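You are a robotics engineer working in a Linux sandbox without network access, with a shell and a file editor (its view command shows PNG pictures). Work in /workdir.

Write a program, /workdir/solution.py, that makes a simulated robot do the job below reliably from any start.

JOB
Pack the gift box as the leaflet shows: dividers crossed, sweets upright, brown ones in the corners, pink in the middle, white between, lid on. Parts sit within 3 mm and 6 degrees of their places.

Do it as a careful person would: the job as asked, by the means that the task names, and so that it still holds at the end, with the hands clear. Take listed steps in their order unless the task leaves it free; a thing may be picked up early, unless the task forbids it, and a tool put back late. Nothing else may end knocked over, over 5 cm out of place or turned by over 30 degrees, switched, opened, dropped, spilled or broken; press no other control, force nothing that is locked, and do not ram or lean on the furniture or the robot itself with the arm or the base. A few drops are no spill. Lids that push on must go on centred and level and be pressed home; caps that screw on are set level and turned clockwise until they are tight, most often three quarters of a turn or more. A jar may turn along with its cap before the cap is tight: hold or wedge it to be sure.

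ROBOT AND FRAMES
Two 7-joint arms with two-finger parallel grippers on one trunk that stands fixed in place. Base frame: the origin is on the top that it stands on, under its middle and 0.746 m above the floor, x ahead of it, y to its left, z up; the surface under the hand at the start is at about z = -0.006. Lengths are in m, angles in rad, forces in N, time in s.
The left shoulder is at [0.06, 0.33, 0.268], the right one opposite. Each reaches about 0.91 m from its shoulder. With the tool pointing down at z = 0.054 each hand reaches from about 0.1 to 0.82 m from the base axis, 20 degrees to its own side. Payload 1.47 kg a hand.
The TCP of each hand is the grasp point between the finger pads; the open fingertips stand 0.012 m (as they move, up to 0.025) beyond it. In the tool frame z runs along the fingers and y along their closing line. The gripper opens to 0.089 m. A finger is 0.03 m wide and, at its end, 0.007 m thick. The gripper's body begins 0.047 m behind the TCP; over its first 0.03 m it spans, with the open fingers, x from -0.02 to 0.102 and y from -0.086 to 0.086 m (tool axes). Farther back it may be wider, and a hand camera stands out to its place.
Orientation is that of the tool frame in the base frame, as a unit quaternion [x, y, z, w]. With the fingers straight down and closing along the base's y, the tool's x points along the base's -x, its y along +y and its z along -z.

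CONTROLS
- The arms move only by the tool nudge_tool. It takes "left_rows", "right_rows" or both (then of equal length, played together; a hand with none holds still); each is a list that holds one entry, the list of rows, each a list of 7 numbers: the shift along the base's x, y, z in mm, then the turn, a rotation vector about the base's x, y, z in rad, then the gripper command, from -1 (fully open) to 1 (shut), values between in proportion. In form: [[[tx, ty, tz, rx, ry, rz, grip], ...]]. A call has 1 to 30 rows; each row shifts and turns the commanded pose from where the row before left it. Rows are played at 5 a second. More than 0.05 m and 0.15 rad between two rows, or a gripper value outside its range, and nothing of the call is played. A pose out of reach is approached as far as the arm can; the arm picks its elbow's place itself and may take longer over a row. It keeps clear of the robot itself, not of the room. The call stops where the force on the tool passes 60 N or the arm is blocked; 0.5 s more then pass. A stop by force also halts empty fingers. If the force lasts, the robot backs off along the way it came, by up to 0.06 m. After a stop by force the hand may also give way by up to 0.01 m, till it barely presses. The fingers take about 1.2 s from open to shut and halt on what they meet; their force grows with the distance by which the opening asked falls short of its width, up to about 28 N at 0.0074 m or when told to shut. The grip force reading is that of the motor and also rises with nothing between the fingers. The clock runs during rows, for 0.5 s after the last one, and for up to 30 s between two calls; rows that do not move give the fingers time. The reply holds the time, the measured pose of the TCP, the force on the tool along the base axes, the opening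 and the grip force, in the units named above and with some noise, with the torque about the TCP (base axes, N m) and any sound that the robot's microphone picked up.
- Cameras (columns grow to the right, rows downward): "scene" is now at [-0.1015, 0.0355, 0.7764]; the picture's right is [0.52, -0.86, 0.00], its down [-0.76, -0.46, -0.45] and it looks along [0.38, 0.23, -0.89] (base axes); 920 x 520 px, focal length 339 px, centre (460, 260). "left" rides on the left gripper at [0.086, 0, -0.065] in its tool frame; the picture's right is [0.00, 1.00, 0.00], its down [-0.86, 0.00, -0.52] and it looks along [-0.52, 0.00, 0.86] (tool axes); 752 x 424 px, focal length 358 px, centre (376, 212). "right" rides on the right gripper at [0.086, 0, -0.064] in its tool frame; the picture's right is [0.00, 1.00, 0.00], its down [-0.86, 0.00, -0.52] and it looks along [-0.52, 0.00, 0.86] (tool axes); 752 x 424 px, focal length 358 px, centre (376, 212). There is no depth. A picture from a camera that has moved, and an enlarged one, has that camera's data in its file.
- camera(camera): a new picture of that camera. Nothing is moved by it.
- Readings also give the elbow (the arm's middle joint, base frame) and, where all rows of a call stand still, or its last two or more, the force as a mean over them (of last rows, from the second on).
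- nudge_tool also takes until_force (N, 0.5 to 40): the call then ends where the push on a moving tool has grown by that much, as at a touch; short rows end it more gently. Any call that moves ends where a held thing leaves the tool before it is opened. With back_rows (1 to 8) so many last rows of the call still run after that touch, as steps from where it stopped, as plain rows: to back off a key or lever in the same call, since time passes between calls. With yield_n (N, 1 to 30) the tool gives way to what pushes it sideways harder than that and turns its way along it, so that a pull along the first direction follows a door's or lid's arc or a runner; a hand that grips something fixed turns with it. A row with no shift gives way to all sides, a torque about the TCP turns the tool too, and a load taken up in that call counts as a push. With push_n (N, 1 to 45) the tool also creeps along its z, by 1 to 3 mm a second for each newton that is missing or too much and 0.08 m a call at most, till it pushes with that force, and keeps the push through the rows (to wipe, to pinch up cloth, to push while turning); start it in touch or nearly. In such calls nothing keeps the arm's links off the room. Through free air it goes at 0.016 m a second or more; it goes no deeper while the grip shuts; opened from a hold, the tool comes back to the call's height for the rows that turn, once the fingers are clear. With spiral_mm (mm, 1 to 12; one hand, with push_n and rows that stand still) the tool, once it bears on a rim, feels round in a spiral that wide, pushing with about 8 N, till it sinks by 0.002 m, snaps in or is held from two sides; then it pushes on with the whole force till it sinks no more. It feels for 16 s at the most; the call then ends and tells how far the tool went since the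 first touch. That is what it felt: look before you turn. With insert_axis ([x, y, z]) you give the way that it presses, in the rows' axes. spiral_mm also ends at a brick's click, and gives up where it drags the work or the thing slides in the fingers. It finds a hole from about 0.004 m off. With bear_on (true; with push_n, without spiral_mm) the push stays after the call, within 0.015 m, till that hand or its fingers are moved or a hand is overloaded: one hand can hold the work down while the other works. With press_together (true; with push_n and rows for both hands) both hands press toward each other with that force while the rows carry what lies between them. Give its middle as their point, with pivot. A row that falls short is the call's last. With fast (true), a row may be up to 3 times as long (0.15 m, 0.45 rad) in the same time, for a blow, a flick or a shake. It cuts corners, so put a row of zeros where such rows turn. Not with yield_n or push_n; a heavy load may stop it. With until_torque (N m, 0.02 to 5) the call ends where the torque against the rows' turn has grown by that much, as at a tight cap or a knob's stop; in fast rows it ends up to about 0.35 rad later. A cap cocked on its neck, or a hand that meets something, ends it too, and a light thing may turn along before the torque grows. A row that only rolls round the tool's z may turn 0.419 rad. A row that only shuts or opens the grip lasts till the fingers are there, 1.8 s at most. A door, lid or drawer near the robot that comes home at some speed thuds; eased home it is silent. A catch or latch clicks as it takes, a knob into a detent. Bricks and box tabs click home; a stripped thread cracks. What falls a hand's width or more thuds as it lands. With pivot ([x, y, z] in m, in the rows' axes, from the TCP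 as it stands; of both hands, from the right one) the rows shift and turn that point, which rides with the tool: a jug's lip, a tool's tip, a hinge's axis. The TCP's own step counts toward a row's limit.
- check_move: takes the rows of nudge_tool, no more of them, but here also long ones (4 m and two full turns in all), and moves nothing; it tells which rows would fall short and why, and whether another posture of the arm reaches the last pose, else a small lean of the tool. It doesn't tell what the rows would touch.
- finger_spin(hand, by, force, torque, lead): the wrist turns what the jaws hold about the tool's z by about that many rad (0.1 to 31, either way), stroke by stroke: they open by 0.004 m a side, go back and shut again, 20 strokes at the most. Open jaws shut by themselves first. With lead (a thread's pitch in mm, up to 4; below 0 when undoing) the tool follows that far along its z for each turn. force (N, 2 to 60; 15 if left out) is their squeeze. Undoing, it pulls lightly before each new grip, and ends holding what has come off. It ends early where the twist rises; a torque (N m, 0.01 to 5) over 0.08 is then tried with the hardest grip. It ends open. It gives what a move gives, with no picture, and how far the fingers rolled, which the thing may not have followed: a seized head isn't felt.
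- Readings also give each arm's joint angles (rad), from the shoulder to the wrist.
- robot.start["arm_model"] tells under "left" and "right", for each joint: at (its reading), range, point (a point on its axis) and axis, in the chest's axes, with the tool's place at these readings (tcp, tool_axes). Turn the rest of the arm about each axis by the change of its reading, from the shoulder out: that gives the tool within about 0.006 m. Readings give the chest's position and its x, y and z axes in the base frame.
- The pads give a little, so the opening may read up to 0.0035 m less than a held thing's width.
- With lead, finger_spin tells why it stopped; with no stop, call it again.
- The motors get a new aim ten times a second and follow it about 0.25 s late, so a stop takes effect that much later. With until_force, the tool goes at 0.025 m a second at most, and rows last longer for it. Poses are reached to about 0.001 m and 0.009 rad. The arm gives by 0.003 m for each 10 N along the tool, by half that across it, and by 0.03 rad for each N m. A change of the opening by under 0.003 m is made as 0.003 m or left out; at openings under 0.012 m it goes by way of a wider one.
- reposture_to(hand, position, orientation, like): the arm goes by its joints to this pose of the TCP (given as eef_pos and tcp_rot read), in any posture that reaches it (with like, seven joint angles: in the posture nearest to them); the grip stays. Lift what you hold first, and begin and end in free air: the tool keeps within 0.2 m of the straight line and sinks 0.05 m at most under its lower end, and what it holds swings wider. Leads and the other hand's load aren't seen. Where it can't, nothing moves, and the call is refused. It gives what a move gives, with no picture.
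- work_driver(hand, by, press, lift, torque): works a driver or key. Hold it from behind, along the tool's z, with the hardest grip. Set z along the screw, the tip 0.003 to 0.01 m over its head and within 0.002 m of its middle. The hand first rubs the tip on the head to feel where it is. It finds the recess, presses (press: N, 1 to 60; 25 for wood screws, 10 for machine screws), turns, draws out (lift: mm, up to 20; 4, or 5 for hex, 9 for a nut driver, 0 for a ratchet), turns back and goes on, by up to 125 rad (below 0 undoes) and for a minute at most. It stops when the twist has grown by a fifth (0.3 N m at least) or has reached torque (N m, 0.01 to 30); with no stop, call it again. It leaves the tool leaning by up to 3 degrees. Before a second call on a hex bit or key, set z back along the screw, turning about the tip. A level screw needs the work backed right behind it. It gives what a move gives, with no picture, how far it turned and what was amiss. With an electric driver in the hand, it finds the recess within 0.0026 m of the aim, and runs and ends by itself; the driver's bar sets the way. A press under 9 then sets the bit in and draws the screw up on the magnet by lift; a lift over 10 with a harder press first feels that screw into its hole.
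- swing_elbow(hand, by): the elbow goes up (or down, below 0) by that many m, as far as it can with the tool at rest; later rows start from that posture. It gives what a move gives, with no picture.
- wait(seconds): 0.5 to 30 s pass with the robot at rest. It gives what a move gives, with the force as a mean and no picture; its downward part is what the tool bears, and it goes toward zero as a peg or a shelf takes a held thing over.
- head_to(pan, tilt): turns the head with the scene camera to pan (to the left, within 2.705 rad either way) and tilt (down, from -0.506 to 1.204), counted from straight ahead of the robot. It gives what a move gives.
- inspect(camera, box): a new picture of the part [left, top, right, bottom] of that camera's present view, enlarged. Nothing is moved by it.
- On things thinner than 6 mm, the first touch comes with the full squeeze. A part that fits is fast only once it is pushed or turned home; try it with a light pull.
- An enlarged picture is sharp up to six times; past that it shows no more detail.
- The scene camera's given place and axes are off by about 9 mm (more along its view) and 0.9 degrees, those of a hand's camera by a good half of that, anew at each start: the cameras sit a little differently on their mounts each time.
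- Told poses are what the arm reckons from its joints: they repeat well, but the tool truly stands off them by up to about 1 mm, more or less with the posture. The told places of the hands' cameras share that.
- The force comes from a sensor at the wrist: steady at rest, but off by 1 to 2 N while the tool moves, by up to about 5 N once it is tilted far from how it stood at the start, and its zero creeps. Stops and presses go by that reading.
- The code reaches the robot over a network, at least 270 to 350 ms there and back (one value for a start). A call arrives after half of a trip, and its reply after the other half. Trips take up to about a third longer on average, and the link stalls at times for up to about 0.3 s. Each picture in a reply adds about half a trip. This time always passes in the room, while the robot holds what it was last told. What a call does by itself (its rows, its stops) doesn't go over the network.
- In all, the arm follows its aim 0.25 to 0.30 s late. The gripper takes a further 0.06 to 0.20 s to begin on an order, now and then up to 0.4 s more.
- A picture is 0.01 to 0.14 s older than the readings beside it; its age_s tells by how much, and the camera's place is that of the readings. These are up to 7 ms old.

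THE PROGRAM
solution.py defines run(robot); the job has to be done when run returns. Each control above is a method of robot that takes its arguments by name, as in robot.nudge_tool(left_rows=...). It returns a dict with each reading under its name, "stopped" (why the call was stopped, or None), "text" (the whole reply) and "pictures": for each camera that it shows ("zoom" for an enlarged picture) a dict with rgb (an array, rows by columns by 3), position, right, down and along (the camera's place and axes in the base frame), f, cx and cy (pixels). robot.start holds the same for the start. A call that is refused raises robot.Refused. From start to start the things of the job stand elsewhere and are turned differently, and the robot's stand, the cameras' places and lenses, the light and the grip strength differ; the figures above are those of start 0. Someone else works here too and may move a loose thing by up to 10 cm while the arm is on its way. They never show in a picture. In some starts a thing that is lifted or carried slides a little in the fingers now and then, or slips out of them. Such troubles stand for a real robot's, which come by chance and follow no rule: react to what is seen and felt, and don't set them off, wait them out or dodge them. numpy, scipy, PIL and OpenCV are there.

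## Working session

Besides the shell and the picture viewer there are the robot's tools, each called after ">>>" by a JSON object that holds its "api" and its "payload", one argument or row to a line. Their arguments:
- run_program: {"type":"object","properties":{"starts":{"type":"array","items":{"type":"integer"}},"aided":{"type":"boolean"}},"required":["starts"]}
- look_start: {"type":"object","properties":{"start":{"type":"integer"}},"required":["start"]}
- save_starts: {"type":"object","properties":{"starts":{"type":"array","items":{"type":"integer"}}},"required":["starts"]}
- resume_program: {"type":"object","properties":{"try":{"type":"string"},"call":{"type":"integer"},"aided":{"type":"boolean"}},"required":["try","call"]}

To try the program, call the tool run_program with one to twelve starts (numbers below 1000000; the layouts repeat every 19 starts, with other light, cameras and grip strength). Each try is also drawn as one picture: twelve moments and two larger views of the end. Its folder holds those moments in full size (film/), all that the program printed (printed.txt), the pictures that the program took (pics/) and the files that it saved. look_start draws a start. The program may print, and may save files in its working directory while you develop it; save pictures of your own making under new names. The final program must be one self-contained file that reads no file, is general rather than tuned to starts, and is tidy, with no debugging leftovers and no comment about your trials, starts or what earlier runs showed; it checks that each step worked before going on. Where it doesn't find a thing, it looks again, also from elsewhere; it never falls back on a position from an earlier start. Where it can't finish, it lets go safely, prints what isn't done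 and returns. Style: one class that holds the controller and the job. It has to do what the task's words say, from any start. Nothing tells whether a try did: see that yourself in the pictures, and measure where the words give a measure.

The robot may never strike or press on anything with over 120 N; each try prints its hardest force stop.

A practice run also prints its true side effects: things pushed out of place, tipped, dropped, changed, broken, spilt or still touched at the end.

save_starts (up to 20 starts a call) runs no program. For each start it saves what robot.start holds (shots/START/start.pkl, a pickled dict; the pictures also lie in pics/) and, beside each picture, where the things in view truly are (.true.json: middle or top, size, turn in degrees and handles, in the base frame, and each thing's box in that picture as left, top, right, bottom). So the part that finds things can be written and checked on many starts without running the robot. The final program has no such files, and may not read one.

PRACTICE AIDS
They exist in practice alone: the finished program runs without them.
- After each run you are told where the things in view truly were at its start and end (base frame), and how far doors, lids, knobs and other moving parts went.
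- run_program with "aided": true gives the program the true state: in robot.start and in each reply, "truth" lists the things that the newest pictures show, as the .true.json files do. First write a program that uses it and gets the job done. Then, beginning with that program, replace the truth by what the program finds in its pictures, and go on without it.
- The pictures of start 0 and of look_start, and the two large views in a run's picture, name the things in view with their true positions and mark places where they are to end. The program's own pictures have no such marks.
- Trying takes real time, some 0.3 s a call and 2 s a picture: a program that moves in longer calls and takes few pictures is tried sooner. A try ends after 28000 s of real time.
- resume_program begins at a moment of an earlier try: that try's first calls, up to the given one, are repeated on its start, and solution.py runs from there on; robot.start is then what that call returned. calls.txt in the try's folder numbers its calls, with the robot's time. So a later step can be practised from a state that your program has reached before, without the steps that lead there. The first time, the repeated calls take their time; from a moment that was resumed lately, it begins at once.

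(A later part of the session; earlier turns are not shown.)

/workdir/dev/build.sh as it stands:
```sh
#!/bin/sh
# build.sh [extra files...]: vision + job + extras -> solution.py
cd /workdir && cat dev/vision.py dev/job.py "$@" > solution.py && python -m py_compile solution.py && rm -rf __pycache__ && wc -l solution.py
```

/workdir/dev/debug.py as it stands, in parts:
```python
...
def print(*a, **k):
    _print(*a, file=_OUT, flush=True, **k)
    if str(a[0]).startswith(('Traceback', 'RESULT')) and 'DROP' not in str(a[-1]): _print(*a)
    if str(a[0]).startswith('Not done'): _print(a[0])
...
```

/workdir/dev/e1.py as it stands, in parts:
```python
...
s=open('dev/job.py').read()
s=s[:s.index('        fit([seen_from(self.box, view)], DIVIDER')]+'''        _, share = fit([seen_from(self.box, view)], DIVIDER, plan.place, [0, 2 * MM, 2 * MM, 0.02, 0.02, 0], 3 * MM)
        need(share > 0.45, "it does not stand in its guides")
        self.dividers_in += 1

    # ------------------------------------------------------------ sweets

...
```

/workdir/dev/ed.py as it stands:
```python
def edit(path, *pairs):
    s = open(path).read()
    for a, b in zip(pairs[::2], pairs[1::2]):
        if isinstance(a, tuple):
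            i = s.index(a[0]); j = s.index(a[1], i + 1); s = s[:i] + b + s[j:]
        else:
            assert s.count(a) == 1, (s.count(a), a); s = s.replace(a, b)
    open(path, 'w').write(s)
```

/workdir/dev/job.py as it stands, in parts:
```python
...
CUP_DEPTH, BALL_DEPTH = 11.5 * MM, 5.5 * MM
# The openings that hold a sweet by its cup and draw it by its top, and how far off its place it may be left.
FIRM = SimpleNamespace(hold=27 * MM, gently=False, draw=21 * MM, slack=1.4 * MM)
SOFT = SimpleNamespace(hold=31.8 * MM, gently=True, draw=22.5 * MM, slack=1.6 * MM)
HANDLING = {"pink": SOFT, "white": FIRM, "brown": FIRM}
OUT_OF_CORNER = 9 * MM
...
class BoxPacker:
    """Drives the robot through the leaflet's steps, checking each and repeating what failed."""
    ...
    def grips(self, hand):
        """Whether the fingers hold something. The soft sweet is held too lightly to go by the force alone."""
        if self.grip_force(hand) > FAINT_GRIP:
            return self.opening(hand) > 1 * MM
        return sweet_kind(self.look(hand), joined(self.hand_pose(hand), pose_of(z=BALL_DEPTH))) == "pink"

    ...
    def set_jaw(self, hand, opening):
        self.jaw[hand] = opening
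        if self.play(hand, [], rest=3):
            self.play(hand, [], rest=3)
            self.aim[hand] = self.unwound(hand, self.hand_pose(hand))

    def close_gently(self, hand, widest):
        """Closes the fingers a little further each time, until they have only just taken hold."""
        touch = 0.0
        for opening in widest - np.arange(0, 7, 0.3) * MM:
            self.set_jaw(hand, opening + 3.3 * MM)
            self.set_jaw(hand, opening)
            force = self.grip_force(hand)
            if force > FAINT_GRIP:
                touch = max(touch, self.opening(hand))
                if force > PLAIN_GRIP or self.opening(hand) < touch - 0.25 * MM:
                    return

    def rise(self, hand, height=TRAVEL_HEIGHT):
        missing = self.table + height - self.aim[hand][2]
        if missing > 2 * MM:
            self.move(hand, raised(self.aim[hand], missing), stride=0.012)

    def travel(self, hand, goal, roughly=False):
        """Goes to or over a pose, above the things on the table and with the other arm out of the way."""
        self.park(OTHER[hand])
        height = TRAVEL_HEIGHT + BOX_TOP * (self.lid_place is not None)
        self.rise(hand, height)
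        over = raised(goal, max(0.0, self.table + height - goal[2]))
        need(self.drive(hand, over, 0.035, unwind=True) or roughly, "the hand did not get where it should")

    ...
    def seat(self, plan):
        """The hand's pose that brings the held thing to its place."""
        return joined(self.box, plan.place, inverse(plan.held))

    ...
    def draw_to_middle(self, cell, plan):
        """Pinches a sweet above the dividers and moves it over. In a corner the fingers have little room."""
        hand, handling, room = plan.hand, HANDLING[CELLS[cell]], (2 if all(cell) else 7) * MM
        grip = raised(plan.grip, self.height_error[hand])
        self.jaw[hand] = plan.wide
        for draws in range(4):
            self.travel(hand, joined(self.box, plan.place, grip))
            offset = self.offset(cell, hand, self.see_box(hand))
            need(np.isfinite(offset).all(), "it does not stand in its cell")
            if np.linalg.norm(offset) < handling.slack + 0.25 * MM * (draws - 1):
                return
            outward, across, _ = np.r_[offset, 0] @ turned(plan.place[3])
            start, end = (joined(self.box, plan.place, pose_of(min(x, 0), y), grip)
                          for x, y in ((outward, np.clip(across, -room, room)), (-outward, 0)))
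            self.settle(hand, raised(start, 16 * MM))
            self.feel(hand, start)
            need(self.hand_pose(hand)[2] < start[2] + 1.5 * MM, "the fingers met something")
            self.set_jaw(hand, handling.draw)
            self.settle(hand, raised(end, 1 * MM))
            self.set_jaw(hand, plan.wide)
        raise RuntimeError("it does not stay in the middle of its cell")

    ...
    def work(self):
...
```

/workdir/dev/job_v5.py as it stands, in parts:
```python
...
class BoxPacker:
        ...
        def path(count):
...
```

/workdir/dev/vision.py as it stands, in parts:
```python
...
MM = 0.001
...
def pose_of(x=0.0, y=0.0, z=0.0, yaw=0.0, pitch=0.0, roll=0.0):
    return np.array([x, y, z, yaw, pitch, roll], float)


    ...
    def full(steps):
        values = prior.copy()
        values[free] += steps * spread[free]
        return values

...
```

>>> {"api": "run_program", "payload": {
  "starts": [14,70,332,318,503,507,508,512,514,516,522,526],
  "aided": true
}}

```text
start 14: the program ran to its end; ended at 153 s after 78 calls; force stops 0; side effects: none; picture: runs/124_start14/film.png
truly, at the start (base frame, m): 
truly, at the end (base frame, m): 
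RESULT 31.4/0.8 | /1.0 /0.4 s0 /0.5 s0 o1.2

start 70: the program ran to its end; ended at 149 s after 70 calls; force stops 0; side effects: none; picture: runs/124_start70/film.png
truly, at the start (base frame, m): 
truly, at the end (base frame, m): 
RESULT 31.2/0.8 | /0.8 /0.3 s1 /0.1 s0 o0.2

start 332: the program ran to its end; ended at 150 s after 71 calls; force stops 0; side effects: none; picture: runs/124_start332/film.png
truly, at the start (base frame, m): 
truly, at the end (base frame, m): 
RESULT 32.0/0.5 /0.5 31.6/1.2 | /1.2 /0.9 s-0 /0.8 s-0 o1.1

start 318: the program ran to its end; ended at 157 s after 84 calls; force stops 0; side effects: none; picture: runs/124_start318/film.png
truly, at the start (base frame, m): 
truly, at the end (base frame, m): 
RESULT 31.2/0.3 /0.1 /0.1 30.8/0.5 | /0.5 /0.5 s0 /0.8 s-0 o0.1

start 503: the program ran to its end; ended at 146 s after 71 calls; force stops 0; side effects: none; picture: runs/124_start503/film.png
truly, at the start (base frame, m): 
truly, at the end (base frame, m): 
RESULT 31.6/0.9 | /1.2 /0.6 s0 /0.8 s0 o0.4

start 507: the program ran to its end; ended at 194 s after 102 calls; force stops 0; side effects: none; picture: runs/124_start507/film.png
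truly, at the start (base frame, m): 
truly, at the end (base frame, m): 
RESULT 31.7/0.2 /0.0 /0.1 31.2/0.9 | /1.1 /1.0 s1 /2.1 s-0 o2.6 o2.4 o0.3

start 508: the program ran to its end; ended at 140 s after 69 calls; force stops 0; side effects: none; picture: runs/124_start508/film.png
truly, at the start (base frame, m): 
truly, at the end (base frame, m): 
RESULT 31.1/0.8 | /0.8 /1.1 s1 /1.0 s1 o1.1

start 512: the program ran to its end; ended at 169 s after 87 calls; force stops 0; side effects: none; picture: runs/124_start512/film.png
truly, at the start (base frame, m): 
truly, at the end (base frame, m): 
RESULT 31.3/0.2 /0.3 30.8/0.9 | /0.9 /0.6 s0 /0.5 s-0 o0.7

start 514: the program ran to its end; ended at 159 s after 78 calls; force stops 0; side effects: none; picture: runs/124_start514/film.png
truly, at the start (base frame, m): 
truly, at the end (base frame, m): 
RESULT 32.0/0.2 /0.2 31.7/1.0 | /1.0 /0.6 s1 /0.7 s2 o1.1

start 516: the program ran to its end; ended at 160 s after 77 calls; force stops 0; side effects: none; picture: runs/124_start516/film.png
truly, at the start (base frame, m): 
truly, at the end (base frame, m): 
RESULT 32.0/0.3 31.6/0.5 | /0.8 /0.6 s0 /0.7 s1 o0.6

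start 522: the program ran to its end; ended at 151 s after 70 calls; force stops 0; side effects: none; picture: runs/124_start522/film.png
truly, at the start (base frame, m): 
truly, at the end (base frame, m): 
RESULT 32.0/0.4 /0.4 31.6/1.1 | /1.1 /0.8 s0 /0.9 s0 o0.4

start 526: the program ran to its end; ended at 159 s after 77 calls; force stops 0; side effects: none; picture: runs/124_start526/film.png
truly, at the start (base frame, m): 
truly, at the end (base frame, m): 
RESULT 31.3/0.4 /0.8 | /0.9 31.7/0.3 s0 /0.3 s1 o0.4
```

>>> {"api": "run_program", "payload": {
  "starts": [527,531,533,535,541,545,546,550,552,554,560,564],
  "aided": true
}}

```text
start 527: the program ran to its end; ended at 154 s after 79 calls; force stops 0; side effects: none; picture: runs/125_start527/film.png
truly, at the start (base frame, m): 
truly, at the end (base frame, m): 
RESULT 31.6/0.2 /0.1 /0.0 30.8/0.8 | /1.1 /0.9 s1 /0.6 s1 o0.7

start 531: the program ran to its end; ended at 187 s after 96 calls; force stops 0; side effects: none; picture: runs/125_start531/film.png
truly, at the start (base frame, m): 
truly, at the end (base frame, m): gift box middle [0.334, 0.046, 0.019], turned -76.0 degrees; chocolate sweet middle [0.244, -0.112, 0.018], turned 122.0 degrees; chocolate sweet middle [0.219, -0.171, 0.018], turned 169.0 degrees; chocolate sweet middle [0.194, -0.23, 0.018], turned -144.0 degrees; chocolate sweet middle [0.303, -0.137, 0.018], turned -97.0 degrees; coconut sweet middle [0.278, -0.196, 0.018], turned -50.0 degrees; coconut sweet middle [0.253, -0.255, 0.018], turned -3.0 degrees; coconut sweet middle [0.362, -0.162, 0.018], turned 44.0 degrees; coconut sweet middle [0.337, -0.221, 0.018], turned 91.0 degrees; strawberry sweet middle [0.334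, 0.046, 0.018], turned 178.0 degrees; gift box lid middle [0.511, 0.436, 0.019], turned -163.0 degrees
RESULT 31.1/0.3 31.6/0.4 /0.1 30.8/0.5 | /0.3 /0.5 s-0 /0.4 s-0 o0.2

start 533: the program ran to its end; ended at 133 s after 66 calls; force stops 0; side effects: none; picture: runs/125_start533/film.png
truly, at the start (base frame, m): 
truly, at the end (base frame, m): 
RESULT 32.0/0.4 /0.4 31.6/1.7 | /1.7 /1.6 s1 /1.3 s1 o0.7

start 535: the program ran to its end; ended at 159 s after 78 calls; force stops 0; side effects: none; picture: runs/125_start535/film.png
truly, at the start (base frame, m): 
truly, at the end (base frame, m): 
RESULT 31.5/0.4 /0.4 31.8/0.3 31.1/0.7 | /0.9 /0.4 s1 /1.1 s1 o0.1

start 541: the program ran to its end; ended at 128 s after 61 calls; force stops 0; side effects: none; picture: runs/125_start541/film.png
truly, at the start (base frame, m): 
truly, at the end (base frame, m): 
RESULT 32.0/0.3 31.6/1.0 | /1.0 /1.3 s1 /1.1 s1 o0.6

start 545: the program ran to its end; ended at 157 s after 75 calls; force stops 0; side effects: none; picture: runs/125_start545/film.png
truly, at the start (base frame, m): 
truly, at the end (base frame, m): 
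RESULT 31.4/0.2 /0.1 /0.1 31.1/1.0 | /1.0 /0.7 s0 /1.0 s1 o0.6

start 546: the program ran to its end; ended at 183 s after 95 calls; force stops 0; side effects: none; picture: runs/125_start546/film.png
truly, at the start (base frame, m): 
truly, at the end (base frame, m): 
RESULT 31.1/0.9 | /0.9 /0.8 s-0 /1.0 s-1 o2.0 o1.7 o0.2

start 550: the program ran to its end; ended at 168 s after 89 calls; force stops 0; side effects: none; picture: runs/125_start550/film.png
truly, at the start (base frame, m): 
truly, at the end (base frame, m): gift box middle [0.266, 0.048, 0.019], turned -75.0 degrees; chocolate sweet middle [0.244, -0.112, 0.018], turned 122.0 degrees; chocolate sweet middle [0.219, -0.171, 0.018], turned 169.0 degrees; chocolate sweet middle [0.194, -0.23, 0.018], turned -144.0 degrees; chocolate sweet middle [0.303, -0.137, 0.018], turned -97.0 degrees; coconut sweet middle [0.278, -0.196, 0.018], turned -50.0 degrees; coconut sweet middle [0.253, -0.255, 0.018], turned -3.0 degrees; coconut sweet middle [0.362, -0.162, 0.018], turned 44.0 degrees; coconut sweet middle [0.337, -0.221, 0.018], turned 91.0 degrees; strawberry sweet middle [0.266, 0.047, 0.018], turned 179.0 degrees; gift box lid middle [0.511, 0.436, 0.019], turned -163.0 degrees
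RESULT trouble calibrate ['right'] call 13 the box moved
RESULT 31.2/0.3 31.6/0.3 /0.2 30.8/0.8 | /1.1 /0.7 s0 /0.9 s-1 o1.1

start 552: the program ran to its end; ended at 151 s after 77 calls; force stops 0; side effects: none; picture: runs/125_start552/film.png
truly, at the start (base frame, m): 
truly, at the end (base frame, m): gift box middle [0.364, 0.045, 0.016], turned -4.0 degrees; chocolate sweet middle [0.199, -0.113, 0.015], turned 138.0 degrees; chocolate sweet middle [0.191, -0.176, 0.015], turned -175.0 degrees; chocolate sweet middle [0.183, -0.24, 0.015], turned -128.0 degrees; chocolate sweet middle [0.263, -0.121, 0.015], turned -81.0 degrees; coconut sweet middle [0.255, -0.184, 0.015], turned -34.0 degrees; coconut sweet middle [0.247, -0.248, 0.015], turned 13.0 degrees; coconut sweet middle [0.326, -0.128, 0.015], turned 60.0 degrees; coconut sweet middle [0.318, -0.192, 0.015], turned 107.0 degrees; strawberry sweet middle [0.364, 0.046, 0.015], turned -179.0 degrees; gift box lid middle [0.464, 0.441, 0.016], turned 77.0 degrees
RESULT 31.5/0.2 /0.4 30.7/1.1 | /1.1 /0.8 s0 /0.8 s0 o0.5

start 554: the program ran to its end; ended at 185 s after 88 calls; force stops 0; side effects: none; picture: runs/125_start554/film.png
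truly, at the start (base frame, m): 
truly, at the end (base frame, m): 
RESULT 31.7/0.8 | /0.8 /0.5 s0 /0.8 s-0 o1.7 o1.7 o0.3

start 560: the program ran to its end; ended at 154 s after 69 calls; force stops 0; side effects: none; picture: runs/125_start560/film.png
truly, at the start (base frame, m): 
truly, at the end (base frame, m): 
RESULT 31.7/0.9 | /1.3 /0.8 s1 /1.0 s0 o1.2

start 564: the program ran to its end; ended at 157 s after 75 calls; force stops 0; side effects: none; picture: runs/125_start564/film.png
truly, at the start (base frame, m): 
truly, at the end (base frame, m): 
RESULT 31.7/0.3 /0.3 /0.1 31.1/0.6 | /1.3 /1.1 s1 /0.7 s0 o1.5
```

>>> {"api": "run_program", "payload": {
  "starts": [565,569,571,573,579,583,584,588,590,592,598,602],
  "aided": true
}}

```text
start 565: the program ran to its end; ended at 150 s after 70 calls; force stops 0; side effects: none; picture: runs/126_start565/film.png
truly, at the start (base frame, m): 
truly, at the end (base frame, m): 
RESULT 31.7/0.2 /0.1 /0.0 31.4/1.5 | /1.5 /0.9 s0 /0.8 s-0 o1.0

start 569: the program ran to its end; ended at 190 s after 100 calls; force stops 0; side effects: none; picture: runs/126_start569/film.png
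truly, at the start (base frame, m): 
truly, at the end (base frame, m): gift box middle [0.334, 0.046, 0.019], turned -76.0 degrees; coconut sweet middle [0.362, -0.162, 0.018], turned 44.0 degrees; strawberry sweet middle [0.334, 0.046, 0.018], turned 180.0 degrees; gift box lid middle [0.511, 0.436, 0.019], turned -163.0 degrees
RESULT 30.7/0.8 | /1.2 /0.4 s-0 /0.2 s-1 o1.8 o1.7 o0.3

start 571: the program ran to its end; ended at 148 s after 72 calls; force stops 0; side effects: none; picture: runs/126_start571/film.png
truly, at the start (base frame, m): 
truly, at the end (base frame, m): 
RESULT 31.9/0.3 /0.5 31.6/1.1 | /1.1 /1.3 s0 /0.8 s0 o0.7

start 573: the program ran to its end; ended at 139 s after 62 calls; force stops 0; side effects: none; picture: runs/126_start573/film.png
truly, at the start (base frame, m): 
truly, at the end (base frame, m): 
RESULT 31.6/1.4 | /1.4 /0.3 s0 /0.4 s0 o0.7

start 579: the program ran to its end; ended at 132 s after 59 calls; force stops 0; side effects: none; picture: runs/126_start579/film.png
truly, at the start (base frame, m): 
truly, at the end (base frame, m): 
RESULT 31.9/1.3 | /1.3 /0.9 s1 /0.8 s-0 o0.8

start 583: the program ran to its end; ended at 160 s after 73 calls; force stops 0; side effects: none; picture: runs/126_start583/film.png
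truly, at the start (base frame, m): 
truly, at the end (base frame, m): 
RESULT 31.7/0.4 /0.3 31.4/1.3 | /1.3 /1.1 s0 /1.1 s-0 o0.7

start 584: the program ran to its end; ended at 194 s after 99 calls; force stops 0; side effects: none; picture: runs/126_start584/film.png
truly, at the start (base frame, m): 
truly, at the end (base frame, m): gift box middle [0.34, -0.009, 0.013], turned -95.0 degrees; coconut sweet middle [0.392, -0.206, 0.012], turned 44.0 degrees; strawberry sweet middle [0.341, -0.009, 0.012], turned -168.0 degrees
RESULT 30.7/0.9 | /0.9 /1.3 s-1 /0.8 s-1 o2.3 o2.1 o0.7

start 588: the program ran to its end; ended at 302 s after 192 calls; force stops 0; side effects: none; picture: runs/126_start588/film.png
truly, at the start (base frame, m): 
truly, at the end (base frame, m): gift box middle [0.334, 0.046, 0.019], turned -76.0 degrees; chocolate sweet middle [0.244, -0.112, 0.018], turned 122.0 degrees; chocolate sweet middle [0.219, -0.171, 0.018], turned 169.0 degrees; chocolate sweet middle [0.194, -0.23, 0.018], turned -144.0 degrees; chocolate sweet middle [0.303, -0.137, 0.018], turned -97.0 degrees; coconut sweet middle [0.278, -0.196, 0.018], turned -50.0 degrees; coconut sweet middle [0.253, -0.255, 0.018], turned -3.0 degrees; coconut sweet middle [0.362, -0.162, 0.018], turned 44.0 degrees; coconut sweet middle [0.337, -0.221, 0.018], turned 91.0 degrees; strawberry sweet middle [0.292, -0.254, 0.018], turned 135.0 degrees; gift box lid middle [0.511, 0.436, 0.019], turned -163.0 degrees
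RESULT trouble pack_sweet [(0, 0)] call 180 the fingers closed on nothing
RESULT | 25.1/0.1 /0.1

start 590: the program ran to its end; ended at 144 s after 72 calls; force stops 0; side effects: none; picture: runs/126_start590/film.png
truly, at the start (base frame, m): 
truly, at the end (base frame, m): gift box middle [0.364, 0.045, 0.016], turned -4.0 degrees; chocolate sweet middle [0.199, -0.113, 0.015], turned 138.0 degrees; chocolate sweet middle [0.191, -0.176, 0.015], turned -175.0 degrees; chocolate sweet middle [0.183, -0.24, 0.015], turned -128.0 degrees; chocolate sweet middle [0.263, -0.121, 0.015], turned -81.0 degrees; coconut sweet middle [0.255, -0.184, 0.015], turned -34.0 degrees; coconut sweet middle [0.247, -0.248, 0.015], turned 13.0 degrees; coconut sweet middle [0.326, -0.128, 0.015], turned 60.0 degrees; coconut sweet middle [0.318, -0.192, 0.015], turned 107.0 degrees; strawberry sweet middle [0.363, 0.046, 0.015], turned -180.0 degrees; gift box lid middle [0.464, 0.441, 0.016], turned 77.0 degrees
RESULT 32.0/0.3 /0.2 31.2/0.8 | /0.8 /0.5 s1 /0.6 s1 o0.4

start 592: the program ran to its end; ended at 131 s after 59 calls; force stops 0; side effects: none; picture: runs/126_start592/film.png
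truly, at the start (base frame, m): 
truly, at the end (base frame, m): 
RESULT 31.6/0.9 | /0.9 /0.8 s1 /0.8 s0 o0.0

start 598: the program ran to its end; ended at 150 s after 67 calls; force stops 0; side effects: none; picture: runs/126_start598/film.png
truly, at the start (base frame, m): 
truly, at the end (base frame, m): 
RESULT 32.1/0.3 31.5/0.9 | /0.9 /0.6 s0 /1.2 s0 o0.9

start 602: the program ran to its end; ended at 158 s after 75 calls; force stops 0; side effects: none; picture: runs/126_start602/film.png
truly, at the start (base frame, m): 
truly, at the end (base frame, m): 
RESULT 31.3/0.3 31.6/0.8 | /0.8 /0.4 s0 /0.8 s0 o0.7
```

>>> {"api": "run_program", "payload": {
  "starts": [603,607,609,611,617,621,622,626,628,630,636,640],
  "aided": true
}}

```text
start 603: the program ran to its end; ended at 150 s after 79 calls; force stops 0; side effects: none; picture: runs/127_start603/film.png
truly, at the start (base frame, m): 
truly, at the end (base frame, m): 
RESULT 31.1/0.3 /0.4 /0.2 /1.1 | /1.1 /1.2 s0 /0.7 s-0 o1.1

start 607: the program ran to its end; ended at 131 s after 63 calls; force stops 0; side effects: none; picture: runs/127_start607/film.png
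truly, at the start (base frame, m): 
truly, at the end (base frame, m): 
RESULT 31.3/1.2 | /1.2 /0.3 s-0 /1.0 s-0 o0.4

start 609: the program ran to its end; ended at 155 s after 82 calls; force stops 0; side effects: none; picture: runs/127_start609/film.png
truly, at the start (base frame, m): 
truly, at the end (base frame, m): 
RESULT 31.7/0.5 /0.3 30.7/0.8 | /0.8 /0.8 s0 /0.8 s-1 o1.3

start 611: the program ran to its end; ended at 141 s after 65 calls; force stops 0; side effects: none; picture: runs/127_start611/film.png
truly, at the start (base frame, m): 
truly, at the end (base frame, m): 
RESULT 31.6/0.8 | /0.8 /0.6 s1 /0.6 s1 o0.3

start 617: the program ran to its end; ended at 136 s after 67 calls; force stops 0; side effects: none; picture: runs/127_start617/film.png
truly, at the start (base frame, m): 
truly, at the end (base frame, m): 
RESULT 32.1/0.4 /0.3 31.6/0.8 | /0.8 /1.4 s-0 /1.2 s-1 o1.5

start 621: the program ran to its end; ended at 175 s after 86 calls; force stops 0; side effects: none; picture: runs/127_start621/film.png
truly, at the start (base frame, m): 
truly, at the end (base frame, m): 
RESULT 31.3/0.4 /0.3 /0.5 31.0/0.8 | /0.8 /0.4 s1 /1.0 s0 o0.4

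start 622: the program ran to its end; ended at 243 s after 139 calls; force stops 0; side effects: sweet strawberry1 broken; picture: runs/127_start622/film.png
truly, at the start (base frame, m): 
truly, at the end (base frame, m): 
RESULT trouble pack_sweet [(0, 0)] call 133 it does not stay in the middle of its cell
RESULT 30.8/0.3 /0.4 30.0/0.7 | /1.4 /0.3 s0 /0.4 s-0 o1.6 o1.6 o2.8 o2.8 o3.1

start 626: the program ran to its end; ended at 160 s after 82 calls; force stops 0; side effects: none; picture: runs/127_start626/film.png
truly, at the start (base frame, m): 
truly, at the end (base frame, m): 
RESULT 31.2/0.3 31.7/0.2 /0.2 31.2/1.3 | /1.3 /0.6 s-0 /1.4 s-0 o0.7

start 628: the program ran to its end; ended at 138 s after 63 calls; force stops 0; side effects: none; picture: runs/127_start628/film.png
truly, at the start (base frame, m): 
truly, at the end (base frame, m): gift box middle [0.364, 0.045, 0.016], turned -4.0 degrees; chocolate sweet middle [0.199, -0.113, 0.015], turned 138.0 degrees; chocolate sweet middle [0.191, -0.176, 0.015], turned -175.0 degrees; chocolate sweet middle [0.183, -0.24, 0.015], turned -128.0 degrees; chocolate sweet middle [0.263, -0.121, 0.015], turned -81.0 degrees; coconut sweet middle [0.255, -0.184, 0.015], turned -34.0 degrees; coconut sweet middle [0.247, -0.248, 0.015], turned 13.0 degrees; coconut sweet middle [0.326, -0.128, 0.015], turned 60.0 degrees; coconut sweet middle [0.318, -0.192, 0.015], turned 107.0 degrees; strawberry sweet middle [0.363, 0.047, 0.015], turned -180.0 degrees; gift box lid middle [0.464, 0.441, 0.016], turned 77.0 degrees
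RESULT 31.9/0.7 | /1.3 31.6/0.8 s0 /0.8 s-1 o1.3

start 630: the program ran to its end; ended at 157 s after 70 calls; force stops 0; side effects: none; picture: runs/127_start630/film.png
truly, at the start (base frame, m): 
truly, at the end (base frame, m): 
RESULT 32.1/0.7 /0.3 31.6/1.2 | /1.2 /0.9 s1 /1.0 s1 o0.7

start 636: the program ran to its end; ended at 155 s after 75 calls; force stops 0; side effects: none; picture: runs/127_start636/film.png
truly, at the start (base frame, m): 
truly, at the end (base frame, m): 
RESULT 31.7/0.6 32.0/0.5 31.7/1.1 | /1.1 /1.3 s1 /1.2 s1 o0.8

start 640: the program ran to its end; ended at 188 s after 93 calls; force stops 0; side effects: none; picture: runs/127_start640/film.png
truly, at the start (base frame, m): 
truly, at the end (base frame, m): gift box middle [0.386, -0.035, 0.015], turned 97.0 degrees; chocolate sweet middle [0.375, -0.202, 0.015], turned -66.0 degrees; coconut sweet middle [0.384, -0.266, 0.015], turned -19.0 degrees; coconut sweet middle [0.439, -0.194, 0.015], turned 75.0 degrees; coconut sweet middle [0.447, -0.257, 0.015], turned 122.0 degrees; strawberry sweet middle [0.385, -0.035, 0.015], turned 110.0 degrees
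RESULT 31.2/1.1 | /1.1 /1.0 s1 /1.0 s1 o2.4 o2.8 o0.5
```

```bash
cd /workdir; sed -n '/line_up/,$p' runs/127_start622/debug.txt | grep -v "fit " | cut -c1-150; echo; sed -n '/pack_sweet/,/CLOSE/p' runs/126_start588/debug.txt | head -20 | cut -c1-200; python - <<'E'
import pickle
L=pickle.load(open('runs/126_start588/log.pkl','rb'))
for e in L: print(e['n'],e['where'],[t['centre'] for t in e['truth'] or [] if t['name'][:4]=='stra'])
E
```

```text
>> line_up [] call 66 t 118.9
   gf 30.0/0.3 call 72
   look 7 call 73 right line_up
    settle [0.1, -0.0, 0.3, 0.2, -0.2, -0.2] jaw 30.0/0.4
   gf 30.0/0.4 call 79
   look 8 call 80 right line_up
    settle [0.3, 0.3, 0.2, 0.3, -0.2, -0.2] jaw 30.0/0.9
    jaw 35.0 -> 35.1/0.1
    jaw 24.5 -> 24.0/0.0
    jaw 32.0 -> 32.1/0.0
   look 9 call 87 right pack_sweet
  OFFSET offset (0, 0) [0.7 1.5] hand [0.7 1.5]
>> centre_sweet [(0, 0)] call 87 t 151.2
   look 10 call 90 right look_at
   look 11 call 91 right examine
   look 12 call 94 right look_at
   look 13 call 95 right examine
  examined ('pink', [341.3, -8.2, 14.6, 0.0, 0.0, 0.0], 0.54, 0) None
  plan right [341.5, -9.9, 13.2, -174.6, 0.0, 0.0] [0.0, 0.0, 6.9, 180.0, 0.0, 0.0] [0.0, 0.0, 20.6, 190.1, 0.0, 0.0]
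>> draw_to_middle [(0, 0)] call 96 t 160.8
   look 14 call 98 right see_box
  OFFSET offset (0, 0) [0.6 1.4] hand [0.8 1.3]
    settle [-0.0, 0.4, -0.3, 0.2, -0.0, 0.1] jaw 31.6/0.1
   STOPPED call 103 stopped in row 3 (right hand): the held thing left the tool; the commanded pose is now the measured one
    jaw 22.5 -> 22.7/0.0
    settle [-0.2, 0.1, 0.1, 0.2, -0.0, 0.1] jaw 22.7/0.1
    jaw 32.0 -> 31.6/0.1
   look 15 call 109 right see_box
  OFFSET offset (0, 0) [0.4 2.8] hand [0.9 2.7]
    settle [0.4, 0.3, -0.2, 0.2, -0.0, 0.1] jaw 31.6/0.1
    jaw 22.5 -> 22.7/0.3
    settle [0.1, -0.4, 0.1, 0.2, -0.0, 0.2] jaw 22.7/0.4
    jaw 32.0 -> 32.1/0.1
   look 16 call 117 right see_box
  OFFSET offset (0, 0) [0.  2.8] hand [0.5 2.7]
    settle [-0.1, 0.3, -0.3, 0.2, -0.0, 0.1] jaw 32.1/0.0
    jaw 22.5 -> 22.7/0.1
    settle [0.1, 0.1, -0.0, 0.2, -0.0, 0.2] jaw 22.7/0.0
    jaw 32.0 -> 32.1/0.0
   look 17 call 125 right see_box
  OFFSET offset (0, 0) [0.  3.1] hand [0.6 3.1]
    settle [0.1, 0.2, 0.3, 0.2, -0.0, 0.2] jaw 32.1/0.1
    jaw 22.5 -> 22.7/0.3
    settle [0.4, 0.3, -0.4, 0.2, -0.0, 0.2] jaw 22.7/0.0
    jaw 32.0 -> 32.1/0.1
RESULT trouble pack_sweet [(0, 0)] call 133 it does not stay in the middle of its cell
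>> recover [] call 133 t 224.8
   TRUTH no truth
RESULT 30.8/0.3 /0.4 30.0/0.7 | /1.4 /0.3 s0 /0.4 s-0 o1.6 o1.6 o2.8 o2.8 o3.1
END t 243.3 calls 139

>> pack_sweet [(0, 0)] call 18 t 43.2
   look 4 call 22 scene sightings
  plan right [316.7, -296.5, 19.2, -30.0, 0.0, 0.0] [-0.0, 0.0, -11.5, 0.0, 0.0, 0.0] [0.0, 0.0, 20.6, 0.0, 0.0, 0.0]
   look 5 call 25 right approach
  plan right [311.9, -280.0, 19.2, -30.0, 0.0, 0.0] [-0.0, 0.0, -11.5, 0.0, 0.0, 0.0] [0.0, 0.0, 20.6, 0.0, 0.0, 0.0]
   look 6 call 28 right approach
>> take [] call 28 t 65.4
    settle [0.1, -0.1, 0.3, -0.1, 0.1, 0.1] jaw 44.1/0.0
CLOSE call 31
RESULT trouble pack_sweet [(0, 0)] call 180 the fingers closed on nothing
>> recover [] call 180 t 277.4
   gf 25.1/0.1 call 184
   look 8 call 185 right grips
    jaw 44.0 -> 44.1/0.0
   TRUTH no truth
RESULT | 25.1/0.1 /0.1
END t 302.0 calls 192
8 sightings []
11 calibrate []
13 calibrate []
18 calibrate []
22 sightings []
25 approach []
28 approach []
180 grips []
185 grips []
```

```bash
cd /workdir && grep -h "jaw 24.5" runs/12[3-7]_*/debug.txt | awk '{print $4}' | tr '\n' ' '; echo; grep -h "jaw 22.5" runs/12[3-7]_*/debug.txt | awk '{print $4}' | tr '\n' ' '; echo; echo whole; for d in runs/08[249]_*; do grep -h -m1 "jaw 24.5" $d/debug.txt; done | awk '{print $4}' | tr '\n' ' '; echo;  grep -h "jaw 22.5" runs/08[249]_*/debug.txt | awk '{print $4}' | tr '\n' ' '; echo; for d in runs/08[249]_*; do grep -h "OFFSET.*(0, 0)" $d/debug.txt | sed 's/.*(0, 0) \[\([^]]*\)\].*/\1/' | awk '{printf "%.1f,", sqrt($1*$1+$2*$2)}'; echo -n " "; done; grep -l "left the tool" runs/12[3-7]_*/debug.txt
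```

```text
24.8/0.3 24.8/0.2 24.0/0.2 24.0/0.0 24.1/0.0 24.3/0.2 24.8/0.0 24.8/0.8 24.4/0.4 24.5/0.0 23.9/0.2 24.1/0.5 24.4/0.0 24.5/0.8 24.5/0.0 25.3/0.7 25.2/0.4 24.4/0.0 24.8/0.3 24.4/0.1 24.4/0.2 24.5/0.0 24.5/0.3 24.8/0.0 24.9/0.1 24.6/0.1 24.8/0.1 24.4/0.2 24.8/0.1 24.8/0.1 24.8/0.2 24.8/0.1 24.4/0.3 24.4/0.2 24.8/0.8 25.3/0.1 24.8/0.0 24.4/0.3 24.4/0.5 24.8/0.3 24.8/0.1 25.0/0.1 24.5/0.1 24.8/0.8 24.3/0.0 24.5/0.0 24.9/0.4 24.4/0.1 25.0/0.2 24.4/0.0 24.4/0.2 24.5/0.1 24.0/0.0 24.7/0.1 24.9/0.6 24.4/0.2 24.4/0.4 24.7/0.0 
23.0/1.7 23.7/1.9 23.6/3.4 22.8/0.2 22.4/0.0 22.7/0.1 22.7/0.0 22.7/0.3 22.7/0.1 22.7/0.3 23.3/1.7 
whole
24.8/0.4 24.4/0.1 24.7/0.5 23.9/0.5 24.4/0.0 24.3/0.0 24.8/0.0 24.5/0.3 24.9/0.2 24.9/0.2 24.0/0.0 24.5/0.2 24.4/0.0 24.5/0.6 24.4/0.0 24.5/0.2 25.0/0.1 24.5/0.1 24.4/0.2 24.1/0.4 24.5/0.1 24.5/0.1 24.3/0.0 24.8/0.1 24.4/0.3 24.0/0.1 24.8/0.1 24.4/0.2 24.4/0.0 23.9/0.0 24.6/0.0 24.5/0.1 24.9/0.0 24.8/0.6 24.3/0.1 
23.2/0.4 23.0/1.6 
1.6,1.1,1.1, 0.6,0.8,0.9, 1.2,1.6,1.2, 1.1,0.9, 0.9,1.4, 0.5,0.5, 1.4,1.5, 0.7,0.5, 0.2,0.5, 1.0,0.9, 1.7,1.6, 1.3,0.8, 0.5,1.2,0.9, 1.2,1.2, 0.1,0.1, 0.6,1.1, 1.4,1.1, 1.8,1.6,0.4,0.4, 0.7,0.4, 0.7,0.4,0.4, 1.1,0.7, 0.6,0.8, 1.9,1.7,0.1,0.2,0.7, 0.7,0.9, 1.5,1.5, 1.2,1.6, 1.4,0.6, 1.0,0.8, 1.0,0.9, 0.9,1.1, 1.5,1.3, 1.2,1.3, 0.3,0.4,  1.0,1.2, 0.6,0.3, runs/124_start507/debug.txt
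runs/125_start554/debug.txt
runs/126_start569/debug.txt
runs/126_start584/debug.txt
runs/127_start622/debug.txt
```

```bash
cd /workdir && for d in runs/12[3-7]_*; do grep -h -m1 "OFFSET.*(0, 0)" $d/debug.txt | sed 's/.*hand \[\([^]]*\)\].*/\1/'; done | python -c "
import sys,numpy as np
a=np.array([list(map(float,l.split())) for l in sys.stdin]); print(len(a),a.mean(0),a.std(0)); print(a[np.hypot(*a.T)>1.4].tolist())"
for d in runs/08[249]_*; do grep -h -m1 "OFFSET.*(0, 0)" $d/debug.txt | sed 's/.*hand \[\([^]]*\)\].*/\1/'; done | python -c "
import sys,numpy as np
a=np.array([list(map(float,l.split())) for l in sys.stdin]); print(len(a),a.mean(0),a.std(0)); print(a[np.hypot(*a.T)>1.4].tolist())"
for s in 124_start507 125_start554 126_start569 126_start584; do sed -n '/draw_to_middle/,$p' runs/$s/debug.txt | grep -E "jaw|STOP|OFFS" | cut -c1-90; echo; done
```

```text
58 [0.13965517 0.15689655] [0.77346949 0.74094815]
[[1.3, 1.5], [1.4, 0.6], [2.0, 1.7], [1.8, -0.7], [0.8, 1.5], [0.9, 1.1], [1.3, 1.2], [2.2, 0.8], [0.4, -1.4], [0.7, 1.5], [-1.8, -1.6]]
35 [0.42       0.11142857] [0.58299718 0.8314433 ]
[[0.8, -1.4], [0.6, -1.3], [0.8, 1.5], [-0.3, -1.4], [1.7, -0.6], [1.8, 0.7], [1.0, -1.1], [0.7, 1.3]]
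  OFFSET offset (0, 0) [1.6 1.7] hand [-0.4  2.3]
    settle [-0.7, 0.8, -0.4, 0.1, 0.0, -0.3] jaw 32.3/0.1
    jaw 22.5 -> 23.7/1.9
   STOPPED call 91 stopped in row 3 (right hand): the held thing left the tool; the comman
    settle [-0.4, -0.3, 0.3, 0.1, 0.0, -0.3] jaw 22.4/0.4
    jaw 32.0 -> 31.7/0.1
  OFFSET offset (0, 0) [ 0.3 -0.1] hand [0.2 0.2]

  OFFSET offset (0, 0) [0.6 1.6] hand [-0.3  1.6]
    settle [0.0, 0.4, 0.3, 0.3, -0.2, 0.2] jaw 32.0/0.0
   STOPPED call 77 stopped in row 3 (right hand): the held thing left the tool; the comman
    jaw 22.5 -> 22.8/0.2
    settle [0.0, 0.0, 0.1, 0.3, -0.2, 0.2] jaw 22.8/0.1
    jaw 32.0 -> 32.0/0.0
  OFFSET offset (0, 0) [-0.3  0.1] hand [-0.3 -0.1]

  OFFSET offset (0, 0) [1.2 1.1] hand [-0.1  1.7]
    settle [0.2, 0.1, 0.0, -0.1, -0.1, -0.1] jaw 32.0/0.1
   STOPPED call 88 stopped in row 3 (right hand): the held thing left the tool; the comman
    jaw 22.5 -> 22.4/0.0
    settle [0.1, -0.2, -0.1, -0.1, -0.3, -0.1] jaw 22.4/0.0
    jaw 32.0 -> 32.3/0.0
  OFFSET offset (0, 0) [-0.1 -0.3] hand [ 0.2 -0.3]

  OFFSET offset (0, 0) [1.9 0.8] hand [-0.   2.1]
    settle [-0.3, 0.2, -0.3, 0.2, 0.1, -0.2] jaw 32.0/0.1
   STOPPED call 87 stopped in row 3 (right hand): the held thing left the tool; the comman
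    jaw 22.5 -> 22.7/0.1
    settle [0.1, 0.1, 0.1, 0.2, 0.1, -0.1] jaw 22.7/0.1
    jaw 32.0 -> 32.0/0.0
  OFFSET offset (0, 0) [0.7 0.3] hand [-0.   0.7]
```

```bash
cd /workdir && python - <<'E'
import sys; sys.path.insert(0,'dev')
from ed import edit
edit('dev/job.py',
'''# The openings that hold a sweet by its cup and draw it by its top, and how far off its place it may be left.
FIRM = SimpleNamespace(hold=27 * MM, gently=False, draw=21 * MM, slack=1.4 * MM)
SOFT = SimpleNamespace(hold=31.8 * MM, gently=True, draw=22.5 * MM, slack=1.6 * MM)
''','''# The openings that hold a sweet by its cup and pinch its top, try by try, and how far off its place it may be left.
FIRM = SimpleNamespace(hold=27 * MM, gently=False, pinches=np.full(4, 21) * MM, slack=1.4 * MM)
SOFT = SimpleNamespace(hold=31.8 * MM, gently=True, pinches=np.linspace(24.6, 22.5, 4) * MM, slack=1.7 * MM)
''',
'np.arange(0, 7, 0.3)','np.arange(0, 4.5, 0.3)',
'        for draws in range(4):\n','        for draws, pinch in enumerate(handling.pinches):\n',
'self.set_jaw(hand, handling.draw)','self.set_jaw(hand, pinch)')
E
cat > dev/p4.py <<'E'
_seat = BoxPacker.seat
BoxPacker.seat = lambda self, plan: _seat(self, plan) + pose_of(.002, .0015)
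E
dev/build.sh dev/debug.py dev/p3.py dev/p4.py
```

```text
1816 solution.py
```

>>> {"api": "run_program", "payload": {
  "starts": [622,33,37,47,318,408,414,201,507,554,584,41],
  "aided": true
}}

```text
start 622: the program ran to its end; ended at 212 s after 124 calls; force stops 0; side effects: none; picture: runs/128_start622/film.png
truly, at the start (base frame, m): 
truly, at the end (base frame, m): 
RESULT 30.8/0.4 /0.3 30.0/0.5 | /0.4 /0.5 s0 /0.5 s0 o2.7 o3.0 o0.8

start 33: the program ran to its end; ended at 191 s after 104 calls; force stops 0; side effects: none; picture: runs/128_start33/film.png
truly, at the start (base frame, m): 
truly, at the end (base frame, m): gift box middle [0.34, -0.009, 0.013], turned -95.0 degrees; strawberry sweet middle [0.342, -0.009, 0.012], turned -174.0 degrees
RESULT 30.7/0.4 /0.5 30.4/1.0 | /1.0 30.1/0.5 s0 /0.8 s0 o2.9 o2.8 o1.1

start 37: the program ran to its end; ended at 264 s after 154 calls; force stops 0; side effects: none; picture: runs/128_start37/film.png
truly, at the start (base frame, m): 
truly, at the end (base frame, m): 
RESULT 30.7/0.4 /0.3 /0.0 29.7/0.1 /0.0 /0.1 28.7/0.2 | /0.2 /0.4 s2 /0.2 s1 o3.9 o4.2 o0.7

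start 47: the program ran to its end; ended at 178 s after 93 calls; force stops 0; side effects: none; picture: runs/128_start47/film.png
truly, at the start (base frame, m): 
truly, at the end (base frame, m): 
RESULT 32.0/0.3 31.6/0.5 | /1.0 /0.9 s-0 /0.8 s-1 o2.5 o2.2 o1.3

start 318: the program ran to its end; ended at 190 s after 106 calls; force stops 0; side effects: none; picture: runs/128_start318/film.png
truly, at the start (base frame, m): 
truly, at the end (base frame, m): gift box middle [0.34, -0.009, 0.013], turned -95.0 degrees; chocolate sweet middle [0.333, -0.181, 0.012], turned -97.0 degrees; coconut sweet middle [0.308, -0.24, 0.012], turned -50.0 degrees; coconut sweet middle [0.392, -0.206, 0.012], turned 44.0 degrees; coconut sweet middle [0.367, -0.265, 0.012], turned 91.0 degrees; strawberry sweet middle [0.341, -0.009, 0.012], turned -167.0 degrees; gift box lid middle [0.302, 0.385, 0.013], turned 142.0 degrees
RESULT 31.2/0.4 /0.2 /0.1 30.8/0.7 | /0.9 /0.7 s0 /0.9 s-0 o2.9 o2.7 o0.4

start 408: the program ran to its end; ended at 190 s after 97 calls; force stops 0; side effects: none; picture: runs/128_start408/film.png
truly, at the start (base frame, m): 
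truly, at the end (base frame, m): 
RESULT 32.1/0.3 /0.3 31.3/0.7 | /1.0 /0.8 s-0 /1.0 s-0 o3.6 o3.4 o1.2

start 414: the program ran to its end; ended at 206 s after 108 calls; force stops 0; side effects: none; picture: runs/128_start414/film.png
truly, at the start (base frame, m): gift box middle [0.285, 0.039, 0.012], turned -84.0 degrees; gold divider middle [0.147, 0.204, 0.009], turned -77.0 degrees; gold divider middle [0.191, 0.214, 0.009], turned -77.0 degrees; gold divider middle [0.235, 0.224, 0.009], turned -77.0 degrees; gold divider middle [0.279, 0.234, 0.009], turned -77.0 degrees; chocolate sweet middle [0.239, -0.139, 0.012], turned 132.0 degrees; chocolate sweet middle [0.225, -0.201, 0.012], turned 179.0 degrees; chocolate sweet middle [0.21, -0.263, 0.012], turned -134.0 degrees; chocolate sweet middle [0.301, -0.153, 0.012], turned -87.0 degrees; coconut sweet middle [0.287, -0.216, 0.012], turned -40.0 degrees; coconut sweet middle [0.272, -0.278, 0.012], turned 7.0 degrees; coconut sweet middle [0.364, -0.168, 0.012], turned 54.0 degrees; coconut sweet middle [0.349, -0.23, 0.012], turned 101.0 degrees; strawberry sweet middle [0.335, -0.292, 0.012], turned 148.0 degrees; gift box lid middle [0.284, 0.431, 0.013], turned 86.0 degrees; leaflet middle [0.559, 0.15, 0.125], turned -75.0 degrees
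truly, at the end (base frame, m): gift box middle [0.377, 0.048, 0.012], turned -84.0 degrees; coconut sweet middle [0.364, -0.168, 0.012], turned 54.0 degrees; strawberry sweet middle [0.378, 0.049, 0.012], turned -176.0 degrees
RESULT trouble calibrate ['right'] call 17 the views of the box do not agree
RESULT 31.6/0.4 /0.3 31.3/1.4 | /1.4 /0.6 s1 /1.0 s0 o2.3 o2.3 o1.7

start 201: the program ran to its end; ended at 178 s after 90 calls; force stops 0; side effects: none; picture: runs/128_start201/film.png
truly, at the start (base frame, m): gift box middle [0.401, 0.03, 0.012], turned -92.0 degrees; gold divider middle [0.28, 0.204, 0.009], turned -85.0 degrees; gold divider middle [0.325, 0.208, 0.009], turned -85.0 degrees; gold divider middle [0.369, 0.212, 0.009], turned -85.0 degrees; gold divider middle [0.414, 0.216, 0.009], turned -85.0 degrees; chocolate sweet middle [0.203, -0.156, 0.011], turned 157.0 degrees; chocolate sweet middle [0.216, -0.218, 0.011], turned -156.0 degrees; chocolate sweet middle [0.23, -0.281, 0.011], turned -109.0 degrees; chocolate sweet middle [0.265, -0.142, 0.011], turned -62.0 degrees; coconut sweet middle [0.279, -0.205, 0.011], turned -15.0 degrees; coconut sweet middle [0.292, -0.267, 0.011], turned 32.0 degrees; coconut sweet middle [0.328, -0.129, 0.011], turned 79.0 degrees; coconut sweet middle [0.341, -0.191, 0.011], turned 126.0 degrees; strawberry sweet middle [0.355, -0.254, 0.011], turned 173.0 degrees; gift box lid middle [0.428, 0.399, 0.012], turned 169.0 degrees; steel sweet tray middle [0.279, -0.205, -0.004], turned -78.0 degrees
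truly, at the end (base frame, m): gift box middle [0.401, 0.03, 0.012], turned -92.0 degrees; gold divider middle [0.325, 0.208, 0.009], turned -85.0 degrees; gold divider middle [0.369, 0.212, 0.009], turned -85.0 degrees; gold divider middle [0.414, 0.216, 0.009], turned -85.0 degrees; coconut sweet middle [0.279, -0.205, 0.011], turned -15.0 degrees; coconut sweet middle [0.292, -0.267, 0.011], turned 32.0 degrees; coconut sweet middle [0.328, -0.129, 0.011], turned 79.0 degrees; coconut sweet middle [0.341, -0.191, 0.011], turned 126.0 degrees; strawberry sweet middle [0.402, 0.031, 0.011], turned -160.0 degrees; gift box lid middle [0.428, 0.399, 0.012], turned 169.0 degrees
RESULT 31.6/0.7 /0.5 31.2/1.2 | /1.2 /0.9 s0 /1.2 s0 o2.6 o2.5 o0.8

start 507: the program ran to its end; ended at 188 s after 98 calls; force stops 0; side effects: none; picture: runs/128_start507/film.png
truly, at the start (base frame, m): 
truly, at the end (base frame, m): 
RESULT 31.7/0.2 /0.0 /0.1 31.2/1.0 | /1.4 /1.6 s1 /1.4 s-0 o3.6 o3.4 o1.0

start 554: the program ran to its end; ended at 193 s after 94 calls; force stops 0; side effects: none; picture: runs/128_start554/film.png
truly, at the start (base frame, m): 
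truly, at the end (base frame, m): 
RESULT 31.7/0.7 /0.4 31.4/0.8 | /0.8 /1.2 s0 /1.0 s-1 o2.9 o2.9 o1.0

start 584: the program ran to its end; ended at 204 s after 106 calls; force stops 0; side effects: none; picture: runs/128_start584/film.png
truly, at the start (base frame, m): 
truly, at the end (base frame, m): gift box middle [0.34, -0.009, 0.013], turned -95.0 degrees; coconut sweet middle [0.392, -0.206, 0.012], turned 44.0 degrees; strawberry sweet middle [0.342, -0.008, 0.012], turned -167.0 degrees
RESULT 30.7/0.7 31.4/0.4 30.7/1.8 | /1.8 /1.0 s-0 /1.0 s-1 o3.1 o2.8 o1.5

start 41: the program ran to its end; ended at 195 s after 101 calls; force stops 0; side effects: none; picture: runs/128_start41/film.png
truly, at the start (base frame, m): 
truly, at the end (base frame, m): 
RESULT 31.4/0.5 /0.3 30.7/0.5 | /0.9 /0.9 s1 /0.5 s2 o2.5 o2.4 o1.5
```

```bash
cd /workdir; cat > dev/p5.py <<'E'
_lu = BoxPacker.line_up
def _line_up(self, plan, heights):
    if not hasattr(self, 'once'):
        self.once = 1; self.travel(plan.hand, self.seat(plan))
        for _ in range(3): self.readings.update(self.robot.wait(seconds=25)); self.rise(plan.hand, .15); self.travel(plan.hand, self.seat(plan))
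        raise RuntimeError('forced, held=%s' % self.grips(plan.hand))
    _lu(self, plan, heights)
BoxPacker.line_up = _line_up
_at = BoxPacker.attempt
def _attempt(self, action, arguments):
    if getattr(self, 'inner', 0): return _at(self, action, arguments)
    self.inner = 1; p = self.pending
    self.pending = lambda: [s for s in p() if s[0].startswith(('pink', 'check of the sweets'))]
    self.work()
BoxPacker.attempt = _attempt
E
dev/build.sh dev/debug.py dev/p3.py dev/p5.py
```

```text
1829 solution.py
```

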